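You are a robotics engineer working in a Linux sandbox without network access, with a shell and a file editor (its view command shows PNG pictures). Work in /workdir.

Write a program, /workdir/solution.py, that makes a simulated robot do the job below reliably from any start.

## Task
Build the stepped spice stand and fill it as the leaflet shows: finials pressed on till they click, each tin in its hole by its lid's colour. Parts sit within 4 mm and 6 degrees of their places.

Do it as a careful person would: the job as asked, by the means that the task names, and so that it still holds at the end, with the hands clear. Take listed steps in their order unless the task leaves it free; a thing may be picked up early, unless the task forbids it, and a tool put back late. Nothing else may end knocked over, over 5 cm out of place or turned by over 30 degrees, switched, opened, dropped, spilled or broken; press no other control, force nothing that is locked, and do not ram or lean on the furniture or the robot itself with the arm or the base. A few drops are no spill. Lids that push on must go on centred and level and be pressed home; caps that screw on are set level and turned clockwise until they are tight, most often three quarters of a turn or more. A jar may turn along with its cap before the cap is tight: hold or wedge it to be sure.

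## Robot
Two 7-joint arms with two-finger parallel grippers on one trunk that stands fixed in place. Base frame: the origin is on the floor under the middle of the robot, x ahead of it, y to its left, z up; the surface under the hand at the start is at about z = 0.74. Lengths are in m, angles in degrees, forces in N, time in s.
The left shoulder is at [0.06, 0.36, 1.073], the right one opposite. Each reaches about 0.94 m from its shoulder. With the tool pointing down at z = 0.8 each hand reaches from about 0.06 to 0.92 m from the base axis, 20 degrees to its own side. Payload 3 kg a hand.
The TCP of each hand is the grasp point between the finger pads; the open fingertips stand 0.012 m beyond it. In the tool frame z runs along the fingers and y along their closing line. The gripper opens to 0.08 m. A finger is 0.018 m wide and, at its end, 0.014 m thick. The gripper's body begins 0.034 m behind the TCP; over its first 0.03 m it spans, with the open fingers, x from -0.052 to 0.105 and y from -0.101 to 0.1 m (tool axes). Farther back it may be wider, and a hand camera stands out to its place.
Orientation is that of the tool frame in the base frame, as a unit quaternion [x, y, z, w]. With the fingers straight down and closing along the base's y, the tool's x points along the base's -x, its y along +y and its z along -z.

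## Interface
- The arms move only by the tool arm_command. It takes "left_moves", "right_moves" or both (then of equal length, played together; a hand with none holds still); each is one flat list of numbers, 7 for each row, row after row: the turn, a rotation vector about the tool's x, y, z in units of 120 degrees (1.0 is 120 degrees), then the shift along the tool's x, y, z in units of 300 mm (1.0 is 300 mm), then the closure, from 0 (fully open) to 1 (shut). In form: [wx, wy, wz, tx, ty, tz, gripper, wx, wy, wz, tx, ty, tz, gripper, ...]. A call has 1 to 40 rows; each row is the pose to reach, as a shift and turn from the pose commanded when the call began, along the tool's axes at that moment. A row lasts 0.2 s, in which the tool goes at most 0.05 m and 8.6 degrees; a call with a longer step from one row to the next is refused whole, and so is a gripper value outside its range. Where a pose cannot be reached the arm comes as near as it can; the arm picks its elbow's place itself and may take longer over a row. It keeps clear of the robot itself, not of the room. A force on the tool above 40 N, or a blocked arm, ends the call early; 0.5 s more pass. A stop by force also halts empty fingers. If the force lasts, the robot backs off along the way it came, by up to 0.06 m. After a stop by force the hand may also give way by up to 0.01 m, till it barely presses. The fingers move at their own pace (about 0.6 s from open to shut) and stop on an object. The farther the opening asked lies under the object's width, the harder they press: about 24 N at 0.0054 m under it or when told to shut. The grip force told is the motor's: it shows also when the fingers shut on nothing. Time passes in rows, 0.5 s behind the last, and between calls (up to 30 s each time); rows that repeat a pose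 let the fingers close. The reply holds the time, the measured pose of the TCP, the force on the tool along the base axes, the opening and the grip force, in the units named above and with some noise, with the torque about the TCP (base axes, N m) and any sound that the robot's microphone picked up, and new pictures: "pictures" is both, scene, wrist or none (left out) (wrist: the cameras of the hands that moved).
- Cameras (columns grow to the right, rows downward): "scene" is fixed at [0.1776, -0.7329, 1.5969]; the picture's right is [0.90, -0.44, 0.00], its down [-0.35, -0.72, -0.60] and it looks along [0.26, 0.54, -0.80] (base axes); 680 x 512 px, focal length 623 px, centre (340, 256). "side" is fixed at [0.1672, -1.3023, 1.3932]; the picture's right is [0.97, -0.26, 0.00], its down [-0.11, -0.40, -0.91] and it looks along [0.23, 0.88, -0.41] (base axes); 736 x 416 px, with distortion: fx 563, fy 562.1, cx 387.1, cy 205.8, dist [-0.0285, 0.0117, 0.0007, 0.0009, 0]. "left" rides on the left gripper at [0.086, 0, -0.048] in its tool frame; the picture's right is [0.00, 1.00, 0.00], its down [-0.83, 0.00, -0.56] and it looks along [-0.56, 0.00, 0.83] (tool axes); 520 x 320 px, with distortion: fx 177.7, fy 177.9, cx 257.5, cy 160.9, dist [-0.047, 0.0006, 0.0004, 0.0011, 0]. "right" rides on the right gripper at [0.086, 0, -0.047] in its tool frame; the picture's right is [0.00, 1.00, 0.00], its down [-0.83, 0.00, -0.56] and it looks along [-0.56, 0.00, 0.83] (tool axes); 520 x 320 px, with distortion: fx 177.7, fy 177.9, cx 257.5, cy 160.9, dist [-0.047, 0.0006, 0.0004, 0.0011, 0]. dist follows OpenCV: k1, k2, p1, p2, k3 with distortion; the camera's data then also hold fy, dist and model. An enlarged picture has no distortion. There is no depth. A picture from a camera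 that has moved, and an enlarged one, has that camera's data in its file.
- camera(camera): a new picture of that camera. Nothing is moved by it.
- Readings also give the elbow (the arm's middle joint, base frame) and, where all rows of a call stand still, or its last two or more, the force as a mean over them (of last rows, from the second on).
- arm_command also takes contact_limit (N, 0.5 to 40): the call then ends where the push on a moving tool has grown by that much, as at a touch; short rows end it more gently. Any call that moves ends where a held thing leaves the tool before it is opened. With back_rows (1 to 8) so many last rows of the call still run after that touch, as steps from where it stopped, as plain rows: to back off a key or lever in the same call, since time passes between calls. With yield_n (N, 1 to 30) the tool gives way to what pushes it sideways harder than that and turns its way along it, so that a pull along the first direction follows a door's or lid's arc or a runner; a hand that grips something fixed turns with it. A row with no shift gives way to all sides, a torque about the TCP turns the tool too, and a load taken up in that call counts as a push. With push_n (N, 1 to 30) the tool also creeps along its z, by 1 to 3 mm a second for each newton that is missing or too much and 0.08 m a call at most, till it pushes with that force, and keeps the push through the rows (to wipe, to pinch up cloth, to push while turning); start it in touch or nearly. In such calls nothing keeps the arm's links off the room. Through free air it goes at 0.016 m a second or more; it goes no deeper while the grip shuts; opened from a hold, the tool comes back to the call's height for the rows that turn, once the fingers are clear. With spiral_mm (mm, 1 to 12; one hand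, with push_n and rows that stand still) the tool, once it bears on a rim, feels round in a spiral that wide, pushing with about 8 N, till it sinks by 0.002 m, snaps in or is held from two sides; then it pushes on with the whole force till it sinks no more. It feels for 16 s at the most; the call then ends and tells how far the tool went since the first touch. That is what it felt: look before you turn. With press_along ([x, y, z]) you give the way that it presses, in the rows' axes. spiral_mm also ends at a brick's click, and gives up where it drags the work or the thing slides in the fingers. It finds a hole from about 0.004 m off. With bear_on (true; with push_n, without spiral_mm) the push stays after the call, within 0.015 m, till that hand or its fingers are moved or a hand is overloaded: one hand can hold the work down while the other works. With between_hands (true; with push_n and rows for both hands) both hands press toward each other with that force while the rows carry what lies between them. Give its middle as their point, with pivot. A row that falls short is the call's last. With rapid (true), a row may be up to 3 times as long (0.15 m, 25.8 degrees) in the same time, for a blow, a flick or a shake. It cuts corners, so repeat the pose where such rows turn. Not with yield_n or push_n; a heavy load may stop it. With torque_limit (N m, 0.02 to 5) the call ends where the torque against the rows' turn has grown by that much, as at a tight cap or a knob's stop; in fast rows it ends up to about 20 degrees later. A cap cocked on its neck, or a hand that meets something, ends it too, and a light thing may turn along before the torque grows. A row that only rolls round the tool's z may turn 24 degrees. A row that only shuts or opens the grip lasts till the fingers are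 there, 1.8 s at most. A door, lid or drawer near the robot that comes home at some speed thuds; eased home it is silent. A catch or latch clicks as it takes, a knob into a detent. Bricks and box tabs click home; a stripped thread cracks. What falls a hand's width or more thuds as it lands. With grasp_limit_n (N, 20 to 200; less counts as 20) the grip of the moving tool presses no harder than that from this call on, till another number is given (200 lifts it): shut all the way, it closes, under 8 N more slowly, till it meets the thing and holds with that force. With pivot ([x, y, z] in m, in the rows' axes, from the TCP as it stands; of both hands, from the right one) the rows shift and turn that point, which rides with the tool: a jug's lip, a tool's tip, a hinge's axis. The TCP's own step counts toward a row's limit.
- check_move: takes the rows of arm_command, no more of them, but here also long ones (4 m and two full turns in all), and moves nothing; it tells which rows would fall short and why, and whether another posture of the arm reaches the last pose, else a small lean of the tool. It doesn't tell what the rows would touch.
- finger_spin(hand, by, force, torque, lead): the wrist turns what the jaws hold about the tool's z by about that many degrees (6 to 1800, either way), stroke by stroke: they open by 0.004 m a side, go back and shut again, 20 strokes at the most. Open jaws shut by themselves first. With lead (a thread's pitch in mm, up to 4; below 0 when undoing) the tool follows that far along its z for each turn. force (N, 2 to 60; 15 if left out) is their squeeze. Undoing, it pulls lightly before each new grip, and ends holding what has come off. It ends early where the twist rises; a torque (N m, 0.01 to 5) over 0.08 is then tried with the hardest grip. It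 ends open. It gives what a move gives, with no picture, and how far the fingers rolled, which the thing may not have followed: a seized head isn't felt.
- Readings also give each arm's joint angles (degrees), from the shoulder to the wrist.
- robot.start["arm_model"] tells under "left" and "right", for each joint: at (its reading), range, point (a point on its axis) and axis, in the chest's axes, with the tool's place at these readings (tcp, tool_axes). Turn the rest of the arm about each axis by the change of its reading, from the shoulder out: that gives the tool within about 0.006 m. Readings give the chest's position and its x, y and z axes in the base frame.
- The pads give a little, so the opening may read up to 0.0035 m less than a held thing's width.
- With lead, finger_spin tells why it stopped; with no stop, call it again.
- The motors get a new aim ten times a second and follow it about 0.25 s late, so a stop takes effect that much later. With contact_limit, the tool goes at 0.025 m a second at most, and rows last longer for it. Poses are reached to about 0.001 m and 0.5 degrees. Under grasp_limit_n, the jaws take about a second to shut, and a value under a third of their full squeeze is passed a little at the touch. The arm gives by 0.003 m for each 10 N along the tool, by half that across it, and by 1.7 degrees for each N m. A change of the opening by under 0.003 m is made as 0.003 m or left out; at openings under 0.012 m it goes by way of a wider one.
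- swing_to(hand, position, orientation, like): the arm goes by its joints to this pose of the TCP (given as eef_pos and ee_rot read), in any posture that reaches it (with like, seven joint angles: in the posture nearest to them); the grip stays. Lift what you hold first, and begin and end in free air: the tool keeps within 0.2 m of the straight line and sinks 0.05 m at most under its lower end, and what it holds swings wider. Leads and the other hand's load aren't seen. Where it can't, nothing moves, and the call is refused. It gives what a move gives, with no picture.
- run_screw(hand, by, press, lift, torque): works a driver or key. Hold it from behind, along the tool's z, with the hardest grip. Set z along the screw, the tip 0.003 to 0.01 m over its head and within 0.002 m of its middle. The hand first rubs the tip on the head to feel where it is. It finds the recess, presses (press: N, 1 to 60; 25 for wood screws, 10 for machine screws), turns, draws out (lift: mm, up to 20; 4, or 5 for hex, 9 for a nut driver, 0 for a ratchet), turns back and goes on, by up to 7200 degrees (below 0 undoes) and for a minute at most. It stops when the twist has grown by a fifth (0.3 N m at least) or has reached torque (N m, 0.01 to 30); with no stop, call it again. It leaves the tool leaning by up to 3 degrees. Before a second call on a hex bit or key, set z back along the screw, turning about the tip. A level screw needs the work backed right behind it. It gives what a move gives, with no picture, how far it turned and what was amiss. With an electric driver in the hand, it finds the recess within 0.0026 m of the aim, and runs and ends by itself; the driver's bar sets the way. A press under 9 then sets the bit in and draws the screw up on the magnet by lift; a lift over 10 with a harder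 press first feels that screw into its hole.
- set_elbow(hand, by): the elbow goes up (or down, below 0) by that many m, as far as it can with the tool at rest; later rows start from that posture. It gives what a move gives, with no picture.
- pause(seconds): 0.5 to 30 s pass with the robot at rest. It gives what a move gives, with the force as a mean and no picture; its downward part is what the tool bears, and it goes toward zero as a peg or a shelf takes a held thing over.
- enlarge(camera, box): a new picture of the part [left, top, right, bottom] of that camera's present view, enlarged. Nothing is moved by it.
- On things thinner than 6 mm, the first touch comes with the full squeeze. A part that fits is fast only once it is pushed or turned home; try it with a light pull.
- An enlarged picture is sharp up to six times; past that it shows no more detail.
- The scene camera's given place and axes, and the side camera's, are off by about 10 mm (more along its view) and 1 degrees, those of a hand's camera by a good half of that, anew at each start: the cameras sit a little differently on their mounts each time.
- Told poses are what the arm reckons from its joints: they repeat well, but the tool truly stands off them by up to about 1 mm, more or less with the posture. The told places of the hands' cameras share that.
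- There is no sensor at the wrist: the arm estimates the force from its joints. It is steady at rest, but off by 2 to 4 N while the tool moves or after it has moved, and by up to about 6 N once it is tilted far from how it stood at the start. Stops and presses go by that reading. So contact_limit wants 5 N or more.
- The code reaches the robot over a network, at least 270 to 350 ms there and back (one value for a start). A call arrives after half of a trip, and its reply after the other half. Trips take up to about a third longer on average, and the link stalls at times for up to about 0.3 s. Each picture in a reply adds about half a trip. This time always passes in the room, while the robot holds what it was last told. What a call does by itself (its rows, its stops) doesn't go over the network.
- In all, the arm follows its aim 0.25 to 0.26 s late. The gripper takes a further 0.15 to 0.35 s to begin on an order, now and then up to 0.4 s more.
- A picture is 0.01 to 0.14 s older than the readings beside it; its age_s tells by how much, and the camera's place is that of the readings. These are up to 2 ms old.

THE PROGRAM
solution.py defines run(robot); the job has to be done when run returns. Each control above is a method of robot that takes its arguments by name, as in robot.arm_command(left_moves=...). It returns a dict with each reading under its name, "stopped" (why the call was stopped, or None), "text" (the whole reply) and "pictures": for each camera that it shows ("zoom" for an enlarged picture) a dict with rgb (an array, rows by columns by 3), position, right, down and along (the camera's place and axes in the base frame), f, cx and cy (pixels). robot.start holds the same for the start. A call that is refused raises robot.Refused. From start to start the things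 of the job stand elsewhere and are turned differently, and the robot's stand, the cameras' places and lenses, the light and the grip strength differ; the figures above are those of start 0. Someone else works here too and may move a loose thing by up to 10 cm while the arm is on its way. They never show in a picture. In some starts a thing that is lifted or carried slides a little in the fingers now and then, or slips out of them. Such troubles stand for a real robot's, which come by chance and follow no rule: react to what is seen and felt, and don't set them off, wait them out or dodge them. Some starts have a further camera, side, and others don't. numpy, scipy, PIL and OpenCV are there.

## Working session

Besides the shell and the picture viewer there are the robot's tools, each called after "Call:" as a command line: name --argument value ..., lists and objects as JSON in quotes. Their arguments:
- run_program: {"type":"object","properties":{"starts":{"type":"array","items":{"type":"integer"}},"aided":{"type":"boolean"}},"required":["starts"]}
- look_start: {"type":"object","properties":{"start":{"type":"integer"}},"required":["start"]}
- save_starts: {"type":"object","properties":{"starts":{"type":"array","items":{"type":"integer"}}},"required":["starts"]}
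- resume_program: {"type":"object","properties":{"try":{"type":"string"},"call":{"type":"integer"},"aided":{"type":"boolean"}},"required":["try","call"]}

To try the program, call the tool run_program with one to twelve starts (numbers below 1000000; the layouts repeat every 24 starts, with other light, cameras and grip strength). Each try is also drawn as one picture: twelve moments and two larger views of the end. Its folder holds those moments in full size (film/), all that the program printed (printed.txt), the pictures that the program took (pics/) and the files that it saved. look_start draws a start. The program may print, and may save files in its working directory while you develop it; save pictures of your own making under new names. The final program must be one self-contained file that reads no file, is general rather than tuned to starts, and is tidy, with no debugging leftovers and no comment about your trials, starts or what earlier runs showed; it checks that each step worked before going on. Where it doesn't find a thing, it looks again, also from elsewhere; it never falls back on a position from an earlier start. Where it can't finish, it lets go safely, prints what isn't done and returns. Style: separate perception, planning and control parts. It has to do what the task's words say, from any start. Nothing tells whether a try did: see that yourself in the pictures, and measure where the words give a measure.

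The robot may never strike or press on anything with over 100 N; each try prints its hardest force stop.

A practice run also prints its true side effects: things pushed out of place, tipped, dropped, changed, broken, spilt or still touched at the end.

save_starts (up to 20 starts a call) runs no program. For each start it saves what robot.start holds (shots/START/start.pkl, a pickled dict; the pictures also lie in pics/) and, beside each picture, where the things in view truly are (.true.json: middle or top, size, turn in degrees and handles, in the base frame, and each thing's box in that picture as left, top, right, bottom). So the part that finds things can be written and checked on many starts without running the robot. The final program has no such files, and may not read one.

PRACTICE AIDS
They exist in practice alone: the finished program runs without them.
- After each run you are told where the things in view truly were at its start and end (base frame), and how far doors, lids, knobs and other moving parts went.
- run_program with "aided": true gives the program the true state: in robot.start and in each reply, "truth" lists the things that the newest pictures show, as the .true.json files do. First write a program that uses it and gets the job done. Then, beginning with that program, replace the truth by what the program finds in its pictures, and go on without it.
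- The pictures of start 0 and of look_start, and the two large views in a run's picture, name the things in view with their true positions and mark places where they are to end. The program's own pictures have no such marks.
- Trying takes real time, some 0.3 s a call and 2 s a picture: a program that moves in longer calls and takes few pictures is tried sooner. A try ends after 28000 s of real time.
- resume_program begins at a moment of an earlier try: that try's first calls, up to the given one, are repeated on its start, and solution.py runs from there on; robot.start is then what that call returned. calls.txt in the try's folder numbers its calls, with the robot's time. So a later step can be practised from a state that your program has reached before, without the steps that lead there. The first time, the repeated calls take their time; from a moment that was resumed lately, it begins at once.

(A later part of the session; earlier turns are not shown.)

```bash
cd /workdir; cat dev/trace.py; grep -v "sight\|INSERTED\|SEATED\|FELT" runs/074_start108/trace.txt | awk '/green tin slipped/{f=1} f' | grep -v "    arm" | head -50 | cut -c1-230
```

```text
# ---- development trace (not part of the final file) ----
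import pickle, time, traceback, os
np.set_printoptions(precision=2,suppress=True,linewidth=200)
_log=open('trace.txt','w');_T=[0.0];_N=[0,0];_J=[None]
def say(*a): print(f'{_T[0]:6.1f} c{_N[0]}',*a,file=_log,flush=True)
def tw(T): return np.r_[place_of(T)*1e3,turn_vector(T)]
class Spy:
    def __init__(s,r): s.r=r;s.start=r.start;s.Refused=r.Refused
    def __getattr__(s,n):
        def f(**k):
            d=getattr(s.r,n)(**k);_N[0]+=1;_T[0]=d.get('t',_T[0])
            if n=='check_move':
                if 'short' in d['text']: say('   check',d['text'][-200:])
            elif n!='enlarge':
                a=k.get('hand') or('left' if 'left_moves' in k else 'right');m=k.get(a+'_moves',[0]*7)
                extra=[l for l in d['text'].splitlines() if not l.startswith(("t:","left_","right_","chest")) and "joints allow" not in l]
                say('  ',n[:3],a[0],len(m)//7,(np.array(m[-4:-1])*300).round(1),{x:y for x,y in k.items() if 'moves' not in x} or '','->',np.array(d.get(a+'_eef_pos',[0]))*1e3,'F',d.get(a+'_wrist_force'),'w',d.get(a+'_gripper_width'),d.get(a+'_grip_force'),'q',[round(x) for x in d.get(a+'_joint angles',[])],*[l.replace('the force on the tool changed by as much as was asked','LIM').split('; the commanded')[0] for l in extra])
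            return d
        return f
SH={s.name:s for s in(PLINTH,SIDE,RISER,RAIL,FINIAL,TIN,LEAFLET)}
_V=[]
def snap(tag,views=None):
    """save the newest view with the present beliefs"""
    j=_J[0];os.makedirs('dbg',exist_ok=True)
    for v in views or _V[-1:]:
        _N[1]+=1
        pickle.dump(dict(jpg=cv2.imencode('.png',v.rgb)[1],f=v.focal,c=v.centre,tool=v.tool,mount=v.eye.mount,cor=v.eye.correction,cast=v.eye.cast,casts={n:h.eye.cast for n,h in j.hands.items()},opening=v.opening,things=[(t.shape.name,t.pose,t.colour,t in j.scene.stand) for t in j.scene.things],eyes={n:(h.eye.mount,h.eye.correction) for n,h in j.hands.items()},out=j.out,mat=j.scene.mat and (j.scene.mat.shape.boxes,j.scene.mat.pose)),open(f'dbg/{_N[1]:03d}_{tag}.pkl','wb'))
def hook(cls,name,after=None,before=None):
    f=getattr(cls,name)
    def g(s,*a,**k):
        b=before(s,*a) if before else None
        try: r=f(s,*a,**k)
        except Trouble as e:
            if not hasattr(e,'told'): e.told=1;say('TROUBLE',name,e);snap('trouble')
            raise
        if after: after(s,r,b,*a)
        return r
    setattr(cls,name,g)
def _look(s,v,b,*a): v.opening=s.opening;_V.append(v);del _V[:-30]
hook(Hand,'look',_look)
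def _survey(s,r,b):
    say('SURVEY',{sh.name:s.scene.missing(sh) for sh in s.scene.KIT if s.scene.missing(sh)},*[np.r_[tw(h.eye.correction),h.eye.cast[:2]] for h in s.hands.values()],'cpu',round(time.process_time()));snap('survey',_V)
hook(Job,'survey',_survey)
def _off(s,seat,t):
    g=seat.goal(s.plinth);return tw(inverse(g)@nearest_alike(t.pose,t.shape,g))
def _last(t): return _V[-2:] if t.shape.high[1]>.1 else _V[-1:]
def _sight(s,r,b,hand,seat,*a):
    t=hand.load.thing;g=seat.goal(s.plinth)
    say('sight',seat.name,'slid',tw(hand.load.pose@inverse(b[0])),'stand',tw(inverse(b[1])@s.plinth.pose)[[0,1,2,5]],'goal',tw(inverse(b[2])@g)[[0,1,2,5]],'off',_off(s,seat,t),'cr',round(credit(t,_last(t),s.scene.things),2),round(edge_support(s.scene.stand,_last(t),s.scene.things)[0],2),f'#{_N[1]+1}');snap('sight',_last(t))
hook(Job,'sight',_sight,lambda s,h,seat,*a:(h.load.pose,s.plinth.pose,seat.goal(s.plinth)))
def _take(s,r,b,plan,*a):
    t=plan.thing;say('TOOK',t.name,'moved',tw(inverse(b)@t.pose),'cr',round(credit(t,_last(t),s.scene.things),2),tin_tint(t,_V[-1:],s.scene.things) if t.shape is TIN else '',f'#{_N[1]+1}');snap('take',_last(t))
hook(Job,'take',_take,lambda s,p,*a:(say('TAKE',p.thing.name,p.arm.name,round(p.cost,1),place_of(p.grip.pose)*1e3,'at',p.thing.middle*1e3,'lean',round(lean_of(p.thing.pose)),*[round(heading_of(x@FINGERS_DOWN)) for x in(p.take,p.leave)]),p.thing.pose)[1])
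def _seated(s,r,b,hand,seat,t):
    say('SEATED',seat.name,r,_off(s,seat,t),round(credit(t,_last(t),s.scene.things),2),f'#{_N[1]+1}','cpu',round(time.process_time()));snap('seated',_last(t))
hook(Job,'seated',_seated)
_S=[None]
hook(Job,'insert',lambda s,r,b,hand,seat,*a:say('INSERTED',seat.name,_off(s,seat,hand.load.thing)),lambda s,h,seat,*a:_S.__setitem__(0,seat))
hook(Hand,'feel_in',lambda h,r,b,*a:say('FELT',_S[0].name,b,'->',_off(_J[0],_S[0],h.load.thing)),lambda h,*a:_off(_J[0],_S[0],h.load.thing))
def _insp(s,r,b,spot):
    say('INSPECT',np.array(spot[:2]),'gone',[t.name for t in b if t not in s.scene.things],'new',[(t.name,(t.middle*1e3).round().tolist(),round(lean_of(t.pose))) for t in s.scene.things if t not in b],'missing',{sh.name:s.scene.missing(sh) for sh in s.scene.KIT if s.scene.missing(sh)},f'#{_N[1]+1}');snap('inspect',_V[-3:])
hook(Job,'inspect',_insp,lambda s,*a:list(s.scene.things))
hook(Job,'press',lambda s,r,b,h,*a:say('PRESSED',h.clicked));hook(Job,'bring');hook(Job,'rehearse',lambda s,r,b,p:r or say('SHUNNED',p.thing.name,p.arm.name,len(p.arm.shunned),tw(p.take),tw(p.leave)));hook(Hand,'untangle',lambda h,*a:say('UNTANGLED',tw(h.pose)));hook(Job,'check_tins',lambda s,*a:say('CHECK',np.array([credit(x.thing,_V[-3:],s.scene.things) for x in s.seats[9:] if x.thing]),np.array([norm(_off(s,x,x.thing)[:3]) for x in s.seats[9:] if x.thing]).round(1)));hook(Job,'roll',lambda s,r,b,p:say('ROLLED',p.thing.name,p.arm.name,tw(p.take),tw(p.leave)[:3]));hook(Job,'set_down',lambda s,*a:say('SETDOWN'))
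def run(robot):
    j=_J[0]=Job(Spy(robot))
    try: j.run()
    except Exception as e: say(traceback.format_exc());print('EXC',repr(e))
    say('END',sum(s.thing is not None for s in j.seats));print('seated',sum(s.thing is not None for s in j.seats),'t',_T[0],'cpu',round(time.process_time()))
 352.1 c207 TROUBLE insert the green tin slipped out of the fingers
 361.3 c213 INSPECT [0.56 0.02] gone [] new [('green tin', [650.0, -58.0, 768.0], 91)] missing {} #76
 361.3 c215 TAKE green tin right 7.8 [-9.  0. 65.] at [650.26 -57.71 768.42] lean 91 -124 73
 383.3 c220 TOOK green tin moved [-0.6   0.4  -0.63  0.54 -0.54 -0.03] cr 0.85 [-0.47 -0.7   4.04] #79
 385.8 c221 TROUBLE set_down the green tin slipped out of the fingers
 398.1 c228 INSPECT [ 0.66 -0.05] gone [] new [('green tin', [618.0, -26.0, 770.0], 90)] missing {} #81
 398.1 c230 TAKE green tin right 9.3 [-9.  0. 65.] at [618.01 -25.73 769.87] lean 90 -148 73
 413.3 c232 TROUBLE take the right hand was stopped: stopped in row 13 (right hand): the arm was blocked (forearm on something outside); the commanded pose is now the measured one
 426.2 c239 INSPECT [ 0.61 -0.05] gone [] new [] missing {} #85
 426.2 c241 TAKE green tin right 10.3 [-9.  0. 65.] at [618.26 -25.64 769.28] lean 90 -148 73
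 442.5 c246 TOOK green tin moved [-0.55 -0.7  -0.79  0.09 -0.03  0.  ] cr 0.88 [-0.42 -0.61  4.05] #88
 449.5 c248 TROUBLE set_down the green tin slipped out of the fingers
 457.5 c254 INSPECT [ 0.65 -0.02] gone [] new [('green tin', [633.0, -74.0, 770.0], 90)] missing {} #90
 457.5 c256 TAKE green tin right 3.9 [ 6.5  0.  40. ] at [633.27 -73.77 769.66] lean 90 74 43
 474.4 c260 TOOK green tin moved [ 0.59 -1.21 -0.68 -0.06 -0.18 -0.  ] cr 0.89 [-0.48 -0.69  4.18] #93
 483.3 c265 SETDOWN
 483.3 c267 TAKE green tin right 10.4 [-9.  0. 65.] at [627.76 -57.93 768.5 ] lean 90 -143 73
 493.1 c269 TROUBLE take the right hand was stopped: stopped in row 9 (right hand): the arm was blocked (forearm on something outside); the commanded pose is now the measured one
 507.4 c276 INSPECT [ 0.62 -0.08] gone [] new [] missing {} #95
 507.4 c278 TAKE green tin right 11.1 [-9.  0. 65.] at [627.6  -58.58 768.42] lean 90 -143 73
 518.1 c280 TROUBLE take the right hand was stopped: stopped in row 14 (right hand): the arm was blocked (forearm on something outside); the commanded pose is now the measured one
 530.6 c287 INSPECT [ 0.62 -0.08] gone [] new [] missing {} #99
 530.6 c289 TAKE green tin right 11.8 [-9.  0. 65.] at [627.7  -58.57 768.42] lean 90 -143 73
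 541.2 c291 TROUBLE take the right hand was stopped: stopped in row 14 (right hand): the arm was blocked (forearm on something outside); the commanded pose is now the measured one
 553.8 c298 INSPECT [ 0.62 -0.08] gone [] new [] missing {} #103
 553.8 c300 TAKE green tin right 12.5 [-9.  0. 65.] at [627.68 -58.63 768.51] lean 90 -143 73
 564.6 c302 TROUBLE take the right hand was stopped: stopped in row 14 (right hand): the arm was blocked (forearm on something outside); the commanded pose is now the measured one
 564.6 c304 TAKE brown tin right 1.4 [ 0.  0. 64.] at [436.12 137.97 790.96] lean 0 135 72
 574.8 c308 TOOK brown tin moved [-0.49  0.32 -0.7  -0.09 -0.01 -0.09] cr 0.84 [ 0.32 -0.28  4.1 ] #107
 591.0 c318 TAKE red tin right 1.6 [ 0.  0. 64.] at [503.75 136.21 790.73] lean 0 120 72
 600.1 c322 TOOK red tin moved [-0.13  0.55 -0.69 -0.22  0.07 -0.03] cr 0.86 [ 0.75 -0.13  4.44] #111
 616.4 c332 TAKE teal tin right 1.6 [ 0.  0. 64.] at [623.15  33.73 790.91] lean 1 62 57
 625.7 c336 TOOK teal tin moved [-0.17  0.2  -0.7  -0.39  0.5   0.16] cr 0.81 [-0.74 -0.08  4.38] #115
 641.3 c346 TAKE blue tin right 2.0 [ 0.  0. 64.] at [378.13 193.94 778.16] lean 1 105 57
 652.0 c350 TOOK blue tin moved [-0.94  1.69 -0.55  0.14  0.06 -0.03] cr 0.9 [-0.15  0.45  4.13] #119
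 672.4 c361 TAKE orange tin right 3.2 [ 0.  0. 77.] at [504.54  49.79 790.94] lean 0 75 177
 683.0 c365 TOOK orange tin moved [ 0.11  0.37 -0.39 -0.3   0.15  0.05] cr 0.92 [ 0.61 -0.62  4.64] #123
 710.8 c380 TAKE yellow tin left 5.2 [ 0.  0. 70.] at [649.   140.51 791.39] lean 1 -74 -48
 720.0 c384 TOOK yellow tin moved [ 0.74 -1.5  -0.43 -0.17  0.29  0.09] cr 0.91 [ 0.21 -1.06  4.78] #127
 737.6 c395 TAKE black tin left 4.8 [ 0.  0. 77.] at [366.46  72.21 792.29] lean 0 -90 -138
 747.7 c399 TOOK black tin moved [-0.03 -0.81 -1.48  0.06  0.25  0.03] cr 0.82 [ 0.04 -0.07  4.21] #131
 761.3 c409 TAKE white tin left 5.6 [ 0.  0. 77.] at [571.67 133.26 791.62] lean 0 -75 -138
 773.4 c413 TOOK white tin moved [ 0.85 -1.05 -0.64 -0.21  0.15 -0.04] cr 0.8 [ 0.05 -0.11  5.03] #135
 790.1 c424 TAKE purple tin left 5.3 [ 0.  0. 77.] at [434.14  70.95 790.94] lean 0 -90 -153
 801.6 c428 TOOK purple tin moved [ 0.49 -2.04 -0.3  -0.21  0.12  0.07] cr 0.84 [0.35 0.29 4.28] #139
 833.7 c445 INSPECT [ 0.41 -0.14] gone [] new [] missing {} #143
 833.7 c445 CHECK [0.8  0.85 0.8  0.85 0.84 0.67 0.74 0.69 0.84] [0.8 2.1 1.7 1.3 3.4 1.6 3.3 2.8 1.9]
 833.7 c447 TAKE green tin right 2.8 [ 6.5  0.  40. ] at [627.68 -58.63 768.51] lean 90 43 88
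 847.8 c451 TOOK green tin moved [-0.29 -0.34 -0.87 -0.12  0.12 -0.  ] cr 0.87 [-0.51 -0.7   4.09] #146
 856.7 c456 SETDOWN
```

```bash
cd /workdir/dev; wc -l src/*.py; cat src/00_geometry.py src/10_models.py
```

```text
   108 src/00_geometry.py
   270 src/10_models.py
   210 src/20_vision.py
   414 src/30_search.py
   443 src/40_planning.py
   188 src/50_control.py
   490 src/60_job.py
  2123 total
"""Build the stepped spice stand and fill it as its leaflet shows.

The file has six parts: geometry, models of the things, perception, planning, control and the job.
Poses are 4 x 4 matrices in the base frame; lengths are in metres and angles in degrees.
"""
from contextlib import suppress
from dataclasses import dataclass, field, replace
from functools import cache, cached_property
from itertools import compress, islice, pairwise, product

import cv2
import numpy as np
from scipy.optimize import linear_sum_assignment
from scipy.spatial import KDTree
from scipy.spatial.transform import Rotation

# ======================================================================================
# Geometry
# ======================================================================================

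MM = 0.001
UP = np.array([0.0, 0.0, 1.0])


def frame(position=(0, 0, 0), rotation=None):
    pose = np.eye(4)
    pose[:3, 3] = position
    if rotation is not None:
        pose[:3, :3] = rotation
    return pose


def shift(x=0.0, y=0.0, z=0.0):
    return frame((x, y, z))


def turn(x=0.0, y=0.0, z=0.0):
    """The pose that turns by the rotation vector (x, y, z)."""
    return frame(rotation=Rotation.from_rotvec([x, y, z], degrees=True).as_matrix())


def about(point, motion):
    """The same turn, about a point instead of the origin."""
    return frame(point) @ motion @ frame(-point)


def inverse(pose):
    return np.linalg.inv(pose)


def transform(pose, points):
    return np.asarray(points) @ pose[:3, :3].T + pose[:3, 3]


def place_of(pose):
    return pose[:3, 3]


def turn_vector(pose):
    return Rotation.from_matrix(pose[:3, :3]).as_rotvec(degrees=True)


def norm(vectors):
    return np.linalg.norm(vectors, axis=-1)


def unit(vectors):
    return vectors / np.maximum(norm(vectors), 1e-12)[..., None]


def wrap(angle, period=360.0):
    return (angle + period / 2) % period - period / 2


def bearing(vector):
    return float(np.degrees(np.arctan2(vector[1], vector[0])))


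def angle_between(a, b):
    return float(np.degrees(np.arccos(np.clip(unit(a) @ unit(b), -1, 1))))


def swing(a, b):
    """The least turn that takes direction a to direction b."""
    return turn(*unit(np.cross(a, b)) * angle_between(a, b))


def lean_of(pose):
    return angle_between(pose[:3, 2], UP)


def heading_of(pose):
    """The turn about the vertical that remains once the pose is set level."""
    return bearing((swing(pose[:3, 2], UP) @ pose)[:3, 0])


def pose_gap(a, b):
    """Distance and angle between two poses."""
    return norm(place_of(a) - place_of(b)), norm(turn_vector(inverse(a) @ b))


FINGERS_DOWN = turn(y=180)


def tool_pose(position, heading, tilt=0.0):
    """Fingers down, the hand's camera looking towards `heading`; `tilt` raises the camera's side."""
    return frame(position) @ turn(z=heading) @ turn(y=tilt) @ FINGERS_DOWN


# ======================================================================================
# Models of the things (their figures in millimetres)
# ======================================================================================

def spaced(low, high, step):
    """The middles of equal pieces of a span, none longer than `step`."""
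    count = max(1, int(np.ceil((high - low) / step)))
    return low + (np.arange(count) + 0.5) * (high - low) / count


def outline(x0, x1, y0, y1, z):
    corners = [(x0, y0, z), (x1, y0, z), (x1, y1, z), (x0, y1, z)]
    return list(zip(corners, corners[1:] + corners[:1]))


def box_edges(x0, x1, y0, y1, z0, z1):
    uprights = [((x, y, z0), (x, y, z1)) for x in (x0, x1) for y in (y0, y1)]
    return outline(x0, x1, y0, y1, z0) + outline(x0, x1, y0, y1, z1) + uprights


class Shape:
    """A rigid thing: the solids that it fills and the edges that a camera sees on it.

    boxes and slots: (x0, x1, y0, y1, z0, z1); rods and bores: upright (x, y, radius, z0, z1);
    balls: (z, radius); lines: pairs of points; rings: level circles (x, y, z, radius).
    `period` is the turn about z after which it looks the same, 0 for a round thing.
    `skin` names its colour, which it has all over or within the box `patch`.
    """

    def __init__(self, name, skin, period, boxes=(), rods=(), balls=(), slots=(), bores=(), lines=(), rings=(),
                 step=4.0, patch=(-999, 999) * 3):
        self.name, self.skin, self.period, self.step = name, skin, period, step * MM
        self.boxes, self.rods, self.balls, self.slots, self.bores, self.lines, self.rings, self.patch = (
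            np.array(items, float) * MM for items in (boxes, rods, balls, slots, bores, lines, rings, patch))
        ends = [(b[0::2], b[1::2]) for b in self.boxes]
        ends += [((x - r, y - r, z0), (x + r, y + r, z1)) for x, y, r, z0, z1 in self.rods]
        ends += [((-r, -r, z - r), (r, r, z + r)) for z, r in self.balls]
        self.low, self.high = np.min(ends, axis=(0, 1)), np.max(ends, axis=(0, 1))
        self.middle = (self.low + self.high) / 2
        self.radius = norm(self.high - self.low) / 2
        self.corners = np.array(list(product(*zip(self.low, self.high))))
        self.box_corners = np.array([corner for low, high in ends for corner in product(*zip(low, high))])

    @cached_property
    def creases(self):
        """Points and directions along the edges that don't depend on the viewpoint."""
        points, ways = [np.empty((0, 3))], [np.empty((0, 3))]
        for a, b in self.lines:
            along = spaced(0, norm(b - a), self.step)[:, None]
            points.append(a + along * unit(b - a))
            ways.append(np.tile(unit(b - a), (len(along), 1)))
        for x, y, z, r in self.rings:
            t = spaced(0, 2 * np.pi, min(self.step / r, 0.5))
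            points.append(np.c_[x + r * np.cos(t), y + r * np.sin(t), np.full(len(t), z)])
            ways.append(np.c_[-np.sin(t), np.cos(t), 0 * t])
        return np.vstack(points), np.vstack(ways)

    def contour(self, eye):
        """Points and directions along all edges and outlines as seen from `eye`, hidden or not."""
        points, ways = [self.creases[0]], [self.creases[1]]
        for x, y, r, z0, z1 in self.rods:
            offset = eye[:2] - (x, y)
            if norm(offset) > 1.5 * r:
                z = spaced(z0, z1, min(self.step, 2.5 * MM))
                for t in np.radians(bearing(offset)) + np.arccos(r / norm(offset)) * np.array([1, -1]):
                    points.append(np.c_[0 * z + x + r * np.cos(t), 0 * z + y + r * np.sin(t), z])
                    ways.append(np.tile(UP, (len(z), 1)))
        for z, r in self.balls:
            sight = eye - z * UP
            near = min(r / norm(sight), 0.9)
            a = unit(np.cross(sight, [0.3, 0.9, 0.1]))
            b = np.cross(unit(sight), a)
            t = spaced(0, 2 * np.pi, self.step / r)[:, None]
            rim = z * UP + r * near * unit(sight) + r * np.sqrt(1 - near ** 2) * (np.cos(t) * a + np.sin(t) * b)
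            free = ~self.hides(rim, 2 * rim - eye, 0.3 * MM)
            points.append(rim[free])
            ways.append((np.cos(t) * b - np.sin(t) * a)[free])
        return np.vstack(points), np.vstack(ways)

    @cached_property
    def surface(self):
        """Points spread over the outside."""
        step, points = 1.5 * self.step, []
        for box in self.boxes:
            spans = [spaced(box[2 * i], box[2 * i + 1], step) for i in range(3)]
            for i in range(3):
                points += product(*spans[:i], box[2 * i:2 * i + 2], *spans[i + 1:])
        for x, y, r, z0, z1 in self.rods:
            circle = [(np.cos(t), np.sin(t)) for t in spaced(0, 2 * np.pi, min(step / r, 1.0))]
            points += [(x + r * c, y + r * s, z) for c, s in circle for z in spaced(z0, z1, step)]
            points += [(x + k * r * c, y + k * r * s, z) for c, s in circle for k in (0.4, 0.8) for z in (z0, z1)]
        for z, r in self.balls:
            points += list(z * UP + r * unit(np.array(list(product(spaced(-1, 1, 0.5), repeat=3)))))
        points = np.array(points)
        return points[np.abs(self.distance(points)) < 0.2 * MM]

    @cached_property
    def bulk(self):
        """Points over the outside and, at half height, inside."""
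        core = np.vstack([self.surface[::4] * (1, 1, 0) + self.middle * UP, self.middle])
        return np.vstack([self.surface, core[self.distance(core) < -3 * MM]])

    @cached_property
    def skin_points(self):
        points = self.surface[((self.surface >= self.patch[0::2]) & (self.surface <= self.patch[1::2])).all(axis=1)]
        return np.random.default_rng(0).permutation(points)[:300]

    def distance(self, points):
        """Signed distance of points from the solid, below zero inside."""
        def outside(excess):
            return norm(np.maximum(excess, 0)) + np.minimum(excess.max(axis=1), 0)

        def from_box(box):
            return outside(np.maximum(box[0::2] - points, points - box[1::2]))

        def from_rod(rod):
            x, y, r, z0, z1 = rod
            return outside(np.c_[norm(points[:, :2] - (x, y)) - r, np.maximum(z0 - points[:, 2], points[:, 2] - z1)])

        solids = [*map(from_box, self.boxes), *map(from_rod, self.rods)]
        solids += [norm(points - z * UP) - r for z, r in self.balls]
        hollows = [*map(from_box, self.slots), *map(from_rod, self.bores)]
        return np.max([np.min(solids, axis=0)] + [-gap for gap in hollows], axis=0)

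    def hides(self, points, eye, shrink):
        """Which points lie behind the solid, taken `shrink` smaller all round, as seen from `eye`."""
        rays = eye - points + 1e-12
        hidden = np.zeros(len(points), bool)

        def crosses(enter, leave):
            return (enter < leave) & (leave > 0) & (enter < 1)

        def through_round(offset, ray, r):
            a, b = (ray * ray).sum(axis=1), (offset * ray).sum(axis=1)
            root = np.sqrt(np.maximum(b * b - a * ((offset * offset).sum(axis=1) - r * r), 0))
            return (-b - root) / a, (-b + root) / a

        for box in self.boxes:
            t0, t1 = (box[0::2] + shrink - points) / rays, (box[1::2] - shrink - points) / rays
            hidden |= crosses(np.minimum(t0, t1).max(axis=1), np.maximum(t0, t1).min(axis=1))
        for x, y, r, z0, z1 in self.rods:
            enter, leave = through_round(points[:, :2] - (x, y), rays[:, :2], r - shrink)
            t0, t1 = (z0 + shrink - points[:, 2]) / rays[:, 2], (z1 - shrink - points[:, 2]) / rays[:, 2]
            hidden |= crosses(np.maximum(enter, np.minimum(t0, t1)), np.minimum(leave, np.maximum(t0, t1)))
        for z, r in self.balls:
            hidden |= crosses(*through_round(points - z * UP, rays, r - shrink))
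        return hidden


# The stand's frame: origin under the plinth's middle, x towards the high step, y along the rails.
PLINTH_TOP, SLOT_FLOOR, SLOT_Y, ROW_X, RISER_PIN_Y, RISER_PIN = 20, 8, 137, 31, 76.5, 14
LOW_STEP, HIGH_STEP, SIDE_PIN, RISER_HEIGHT, RAIL_HEIGHT, TIN_HEIGHT = 42, 77, 18, 35, 9, 80
HOLE_YS = (102, 51, 0, -51, -102)
FINIAL_BALL, FINIAL_HEIGHT, TIN_RADIUS = 14, 23.5, 18.3
TABLE_Z, MAT_Z, FINGERTIPS = 0.740, 0.752, 0.012

PLINTH = Shape(
    "plinth", "wood", 360,
    boxes=[(-75, 75, -160, 160, 0, PLINTH_TOP)],
    rods=[(ROW_X, y, 4, PLINTH_TOP, PLINTH_TOP + RISER_PIN) for y in (-RISER_PIN_Y, RISER_PIN_Y)],
    slots=[(-62.8, 62.8, y - 8.8, y + 8.8, SLOT_FLOOR, 50) for y in (-SLOT_Y, SLOT_Y)],
    lines=box_edges(-75, 75, -160, 160, 0, PLINTH_TOP)
    + [line for y in (-SLOT_Y, SLOT_Y) for line in outline(-62.8, 62.8, y - 8.8, y + 8.8, PLINTH_TOP)],
    rings=[(ROW_X, y, PLINTH_TOP + RISER_PIN - 0.3, 3.8) for y in (-RISER_PIN_Y, RISER_PIN_Y)], step=5)

SIDE = Shape(
    "stepped side", "wood", 360,
    boxes=[(-62, 62, -8, 8, 0, LOW_STEP), (0, 62, -8, 8, 0, HIGH_STEP)],
    rods=[(-ROW_X, 0, 4, LOW_STEP, LOW_STEP + SIDE_PIN), (ROW_X, 0, 4, HIGH_STEP, HIGH_STEP + SIDE_PIN)],
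    lines=outline(-61.8, 61.8, -8, 8, 0) + outline(-61.8, 0, -8, 8, LOW_STEP) + outline(0, 61.8, -8, 8, HIGH_STEP)
    + [((x, y, z0), (x, y, z1)) for y in (-8, 8)
       for x, z0, z1 in ((-61.8, 0, LOW_STEP), (0, LOW_STEP, HIGH_STEP), (61.8, 0, HIGH_STEP))],
    rings=[(-ROW_X, 0, LOW_STEP + SIDE_PIN - 0.4, 3.9), (ROW_X, 0, HIGH_STEP + SIDE_PIN - 0.4, 3.9)], step=3)

RISER = Shape(
    "riser block", "wood", 180,
    boxes=[(-28, 28, -126, 126, 0, RISER_HEIGHT)],
    bores=[(0, y, 4.6, -20, 60) for y in (-RISER_PIN_Y, RISER_PIN_Y)],
    lines=box_edges(-28, 28, -126, 126, 0, RISER_HEIGHT),
    rings=[(0, y, z, 4.6) for y in (-RISER_PIN_Y, RISER_PIN_Y) for z in (0, RISER_HEIGHT)])

RAIL_HOLES = [(y, 19) for y in HOLE_YS] + [(-SLOT_Y, 4.55), (SLOT_Y, 4.55)]
RAIL = Shape(
    "holed rail", "wood", 180,
    boxes=[(-28, 28, -149, 149, 0, RAIL_HEIGHT)],
    bores=[(0, y, r, -30, 40) for y, r in RAIL_HOLES],
    lines=box_edges(-28, 28, -149, 149, 0, RAIL_HEIGHT),
    rings=[(0, y, z, r) for y, r in RAIL_HOLES for z in (0, RAIL_HEIGHT)])

FINIAL = Shape(
    "finial", "dark wood", 0,
    rods=[(0, 0, 8.7, 0, 10)], balls=[(FINIAL_BALL, 9.5)], bores=[(0, 0, 4.45, -9, 3)],
    rings=[(0, 0, 0, 8.7), (0, 0, 0, 4.45)], step=1.5, patch=(-7, 7, -7, 7, -1, 30))

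TIN = Shape(
    "tin", "label", 0,
    rods=[(0, 0, 18.2, 0, TIN_HEIGHT)],
    rings=[(0, 0, 0.2, 17.95), (0, 0, 79.8, 18.05)] + [(0, 0, z, TIN_RADIUS) for z in (12.6, 17.5, 54.5, 62.6, 65.7)],
    step=3, patch=(-20, 20, -20, 20, 19, 53))

# The leaflet's frame lies in the middle of its picture of the stand from above, which is drawn to this scale.
DRAWN = 0.457
LEAFLET = Shape(
    "leaflet", "wood", 360,
    boxes=[(-48, 249, -109, 311, -7, 0)],
    lines=outline(*DRAWN * np.array([-75, 75, -160, 160]), 0),
    rings=[(DRAWN * x, DRAWN * y, 0, DRAWN * TIN_RADIUS) for x in (-ROW_X, ROW_X) for y in HOLE_YS],
    step=4, patch=(-32, 32, -71, 71, -1, 1))


@dataclass(eq=False)
class Thing:
    shape: Shape
    pose: np.ndarray
    colour: str = ""

    @property
    def name(self):
        return f"{self.colour} {self.shape.name}".strip()

    @property
    def middle(self):
        return transform(self.pose, self.shape.middle)

    @property
    def corners(self):
        return transform(self.pose, self.shape.corners)

    @property
    def surface(self):
        return transform(self.pose, self.shape.surface)

    def distance(self, points):
        return self.shape.distance(transform(inverse(self.pose), points))

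    def hides(self, points, eye, shrink):
        back = inverse(self.pose)
        return self.shape.hides(transform(back, points), transform(back, eye), shrink)

    def near(self, other):
        """Whether the two are close enough that they might touch."""
        return norm(self.middle - other.middle) < self.shape.radius + other.shape.radius

    def lies_over(self, other):
        """Whether some of this thing is in the other or above it."""
        return self is not other and other.hides(self.surface, other.middle - 100 * UP, 3 * MM).any()


@cache
def gripper_shape(opening_mm, whole):
    """The hand in its tool frame: body and fingers and, if `whole`, also plug, camera and wrist."""
    boxes = [(-22, 22, -103, 103, -45, -34), (-31, 31, -104, 104, -125, -45)]
    if whole:
        boxes += [(-55, -30, -17, 17, -100, -40), (68, 110, -16, 16, -82, -36), (30, 70, -8, 8, -105, -70),
                  (-48, 48, -48, 48, -230, -105)]
    for x, inner, outer, z0, z1 in ((9, 0, 15, -6, 12), (10, 0, 20, -12, -6), (12, 8, 27, -34, -12)):
        a, b = opening_mm / 2 + inner, opening_mm / 2 + outer
        boxes += [(-x, x, a, b, z0, z1), (-x, x, -b, -a, z0, z1)]
    return Shape("gripper", "", 360, boxes=boxes)


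def gripper(pose, opening, whole=True):
    return Thing(gripper_shape(round(opening / MM), whole), pose)


# The forearm's end: z along the axis of the sixth joint, whose housing stands out to one side, x towards the elbow.
FOREARM = Shape("forearm", "", 360, rods=[(0, 0, 55, -56, 125)], boxes=[(0, 150, -40, 40, -40, 125)])
UPPER_ARM_LENGTH, FOREARM_LENGTH, FOREARM_KINK, WRIST_BACK, WRIST_ASIDE = 0.3266, 0.3928, 12.1, 0.207, 0.088
```

```bash
cd /workdir/dev; cat src/20_vision.py
```

```text
# ======================================================================================
# Perception: pictures, and fitting models to their edges
# ======================================================================================

def camera_pose(picture):
    axes = np.column_stack([picture["right"], picture["down"], picture["along"]])
    return frame(picture["position"], Rotation.from_matrix(axes).as_matrix())


@dataclass(eq=False)
class Eye:
    """A hand's camera: its told mount, how its true mount differs from that, and its colour cast."""
    mount: np.ndarray
    correction: np.ndarray = field(default_factory=frame)
    cast: tuple = (0.0, 0.0, 0.0)

    def tint(self, rgb):
        """Colours as (red over green, blue over green, brightness), all logarithms, with the cast taken out."""
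        logs = np.log(np.concatenate([rgb, rgb.mean(axis=-1, keepdims=True)], axis=-1) + 6)
        return logs[..., [0, 2, 3]] - logs[..., 1:2] * np.float32([1, 1, 0]) - np.float32(self.cast)


class View:
    """An enlarged picture from a hand's camera."""

    def __init__(self, picture, eye, opening):
        self.rgb, self.eye = picture["rgb"], eye
        self.focal, self.centre = picture["f"], np.array([picture["cx"], picture["cy"]]) - 0.5
        self.tool = camera_pose(picture) @ inverse(eye.mount)
        self.gripper = gripper(self.tool, opening, whole=False)

    @property
    def pose(self):
        return self.tool @ self.eye.mount @ self.eye.correction

    @cached_property
    def smooth(self):
        return cv2.GaussianBlur(self.rgb, (0, 0), 0.7)

    @cached_property
    def coarse(self):
        return cv2.GaussianBlur(self.smooth, (0, 0), self.focal / 400)

    @cached_property
    def slopes(self):
        """The change of colour from column to column and from row to row, in 64ths."""
        smooth = cv2.GaussianBlur(np.float32(self.rgb), (0, 0), 0.7)
        return [np.int16(cv2.Sobel(smooth, -1, dx, 1 - dx, ksize=3, scale=8)) for dx in (1, 0)]

    @cached_property
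    def grain(self):
        """The slope from which on a change of colour counts as an edge."""
        return max(128.0, 1.5 * float(np.median(np.hypot(*map(norm, self.slopes)))))

    def project(self, points):
        """Pixels and depths of points, and which of them fall into the picture."""
        local = transform(inverse(self.pose), points)
        depth = np.maximum(local[..., 2], 0.01)
        pixels = self.focal * local[..., :2] / depth[..., None] + self.centre
        within = (pixels > 3).all(axis=-1) & (pixels < np.array(self.rgb.shape[1::-1]) - 4).all(axis=-1)
        return pixels, depth, within & (local[..., 2] > 0.01)

    def sees(self, points, thing, others):
        """Which of a thing's points are in the picture and not hidden by it, by others or by the hand."""
        seen, eye = self.project(points)[2], place_of(self.pose)
        blockers = [(thing, 0.3 * MM), (self.gripper, -1.5 * MM)] + [(other, 0.1 * MM) for other in others]
        sight = thing.middle - eye
        for rank, (blocker, shrink) in enumerate(blockers):
            offset = blocker.middle - eye
            miss = norm(offset - np.clip(offset @ sight / (sight @ sight), 0, 1) * sight)
            if seen.any() and miss < blocker.shape.radius + thing.shape.radius and (rank == 0 or blocker is not thing):
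                seen[seen] = ~blocker.hides(points[seen], eye, shrink)
        return seen

    def mask(self, things):
        """The pixels that the hand and the things' boxes cover."""
        mask = np.zeros(self.rgb.shape[:2], np.uint8)
        for thing in [self.gripper, *things]:
            for box in thing.shape.boxes:
                corners = np.array(list(product(*(box.reshape(3, 2) + (-2 * MM, 2 * MM)))))
                pixels = self.project(transform(thing.pose, corners))[0]
                cv2.fillConvexPoly(mask, cv2.convexHull(pixels.round().astype(np.int32)), 255)
        return mask

    @staticmethod
    def sample(image, pixels):
        grid = np.atleast_3d(pixels) if pixels.ndim == 3 else pixels[None]
        values = cv2.remap(image, grid.astype(np.float32), None, cv2.INTER_LINEAR, borderMode=cv2.BORDER_REPLICATE)
        return np.float32(values if pixels.ndim == 3 else values[0])

    def edges_across(self, pixels, normals, reach):
        """Offsets and strengths (0 to 1) of the edges that cross each normal within `reach` pixels."""
        step = 0.5 if reach < 8 else 1.0
        offsets = step * np.arange(-int(reach / step) - 2, int(reach / step) + 3)
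        ways = np.c_[-normals[:, 1], normals[:, 0]]
        line = pixels[:, None] + offsets[:, None] * normals[:, None]
        lines = [line + k * ways[:, None] for k in (-1.5, 0, 1.5)]
        gx, gy = (sum(self.sample(slope, line) for line in lines) / 3 for slope in self.slopes)
        across = norm(gx * normals[:, 0, None, None] + gy * normals[:, 1, None, None])
        along = norm(gx * ways[:, 0, None, None] + gy * ways[:, 1, None, None])
        before, here, after = across[:, :-2], across[:, 1:-1], across[:, 2:]
        peak = (here > before) & (here >= after)
        bend = np.minimum(before - 2 * here + after, -1e-6)
        place = offsets[1:-1] + step * np.clip(0.5 * (before - after) / bend, -1, 1)
        sharp = np.maximum(here - 1.5 * along[:, 1:-1], 0)
        strongest = cv2.dilate(here, np.ones((1, int(6 / step) + 1), np.uint8)) + 1e-6
        return place, peak * sharp ** 2 / (sharp ** 2 + self.grain ** 2) * np.minimum(2 * here / strongest, 1) ** 2


class Trace:
    """A thing's visible contour in one view, with the picture's edges near it."""

    def __init__(self, thing, view, others, blur):
        points, ways = thing.shape.contour(transform(inverse(thing.pose), place_of(view.pose)))
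        points, ways = transform(thing.pose, points), ways @ thing.pose[:3, :3].T
        pixels, depth, _ = view.project(points)
        strides = (view.project(points + 0.1 * MM * ways)[0] - pixels) * thing.shape.step / (0.1 * MM)
        seen = view.sees(points, thing, others)
        self.view, self.points, self.count = view, points[seen], int(seen.sum())
        if self.count:
            self.normals = unit(strides[seen]) @ [[0, 1], [-1, 0]]
            self.weight = np.minimum(norm(strides[seen]) / 3, 1)
            self.blur = np.clip(blur * view.focal / depth[seen], 0.6, 30)
            self.offsets, self.strengths = view.edges_across(pixels[seen], self.normals, 2.5 * self.blur.max())

    def rates(self):
        """How far each point moves along its normal, in pixels, for a metre along the base's axes."""
        pose = self.view.pose
        local = transform(inverse(pose), self.points)
        rates = np.c_[self.normals, -(self.normals * local[:, :2]).sum(axis=1) / local[:, 2]]
        return (rates * self.view.focal / local[:, 2:]) @ pose[:3, :3].T

    def jacobian(self, axes):
        """Pixel motion for a shift along and a turn (radians) about the given axes."""
        rates = self.rates()
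        return np.c_[rates @ axes[:3, :3], np.cross(self.points - place_of(axes), rates) @ axes[:3, :3]]

    def pull(self, moved):
        """Where the nearby edges draw each point, and how firmly, once the points have moved so far."""
        share = self.strengths * np.exp(-0.5 * ((self.offsets - moved[:, None]) / self.blur[:, None]) ** 2)
        total = share.sum(axis=1) + 1e-9
        return (share * self.offsets).sum(axis=1) / total, self.weight * total / (total + 0.15) / (2 * self.blur) ** 2

    def matches(self):
        return (self.strengths * (np.abs(self.offsets) < np.maximum(self.blur, 1.2)[:, None])).max(axis=1)


@dataclass
class Group:
    """Things that move as one in a fit, within `spread` (3 shifts in mm, 3 turns) along `axes`."""
    things: list
    spread: tuple
    axes: np.ndarray = None


def stiffness(spread):
    return 1 / np.r_[np.array(spread[:3]) * MM, np.radians(spread[3:])] ** 2


def small_motion(twist):
    return frame(twist[:3]) @ turn(*np.degrees(twist[3:]))


def fit(groups, views, others, blur, eye=None):
    """Move the groups, and with `eye` that camera's mount, till their contours lie on the pictures' edges.

    `blur` is about how far off they may be; it is narrowed step by step.
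    """
    members = [thing for group in groups for thing in group.things]
    scene = members + [other for other in others if other not in members]
    axes = [frame(group.things[0].middle) if group.axes is None else group.axes for group in groups]
    springs = np.concatenate([stiffness(group.spread) for group in groups] + [stiffness((6, 6, 12, 1, 1, 1))])
    total = np.zeros(len(springs))
    for width in np.r_[np.geomspace(blur, 0.25 * MM, 2 + int(np.log(blur / (0.25 * MM)) / 0.55)), 0.2 * MM]:
        traces, rows = [], []
        for k, group in enumerate(groups):
            for thing, view in product(group.things, views):
                trace = Trace(thing, view, scene, width)
                if trace.count:
                    row = np.zeros((trace.count, len(springs)))
                    row[:, 6 * k:6 * k + 6] = trace.jacobian(axes[k])
                    if view.eye is eye:
                        row[:, -6:] = -trace.jacobian(view.pose)
                    traces.append(trace)
                    rows.append(row)
        step = np.zeros(len(springs))
        for _ in range(5):
            matrix, vector = np.diag(springs), -springs * total
            for trace, row in zip(traces, rows):
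                target, firmness = trace.pull(row @ step)
                matrix = matrix + row.T @ (row * firmness[:, None])
                vector = vector + row.T @ (target * firmness)
            step = np.linalg.solve(matrix, vector)
        total += step
        for k, group in enumerate(groups):
            motion = small_motion(step[6 * k:6 * k + 6])
            for thing in group.things:
                thing.pose = axes[k] @ motion @ inverse(axes[k]) @ thing.pose
            axes[k] = frame(place_of(axes[k] @ motion), axes[k][:3, :3])
        if eye:
            eye.correction = eye.correction @ small_motion(step[-6:])


def edge_support(things, views, others, slack=0.6 * MM):
    """The share of the things' visible contour that lies on edges, and how many points that is."""
    traces = [trace for thing, view in product(things, views) if (trace := Trace(thing, view, others, slack)).count]
    count = sum(trace.weight.sum() for trace in traces)
    return sum(trace.weight @ trace.matches() for trace in traces) / max(count, 1e-9), count
```

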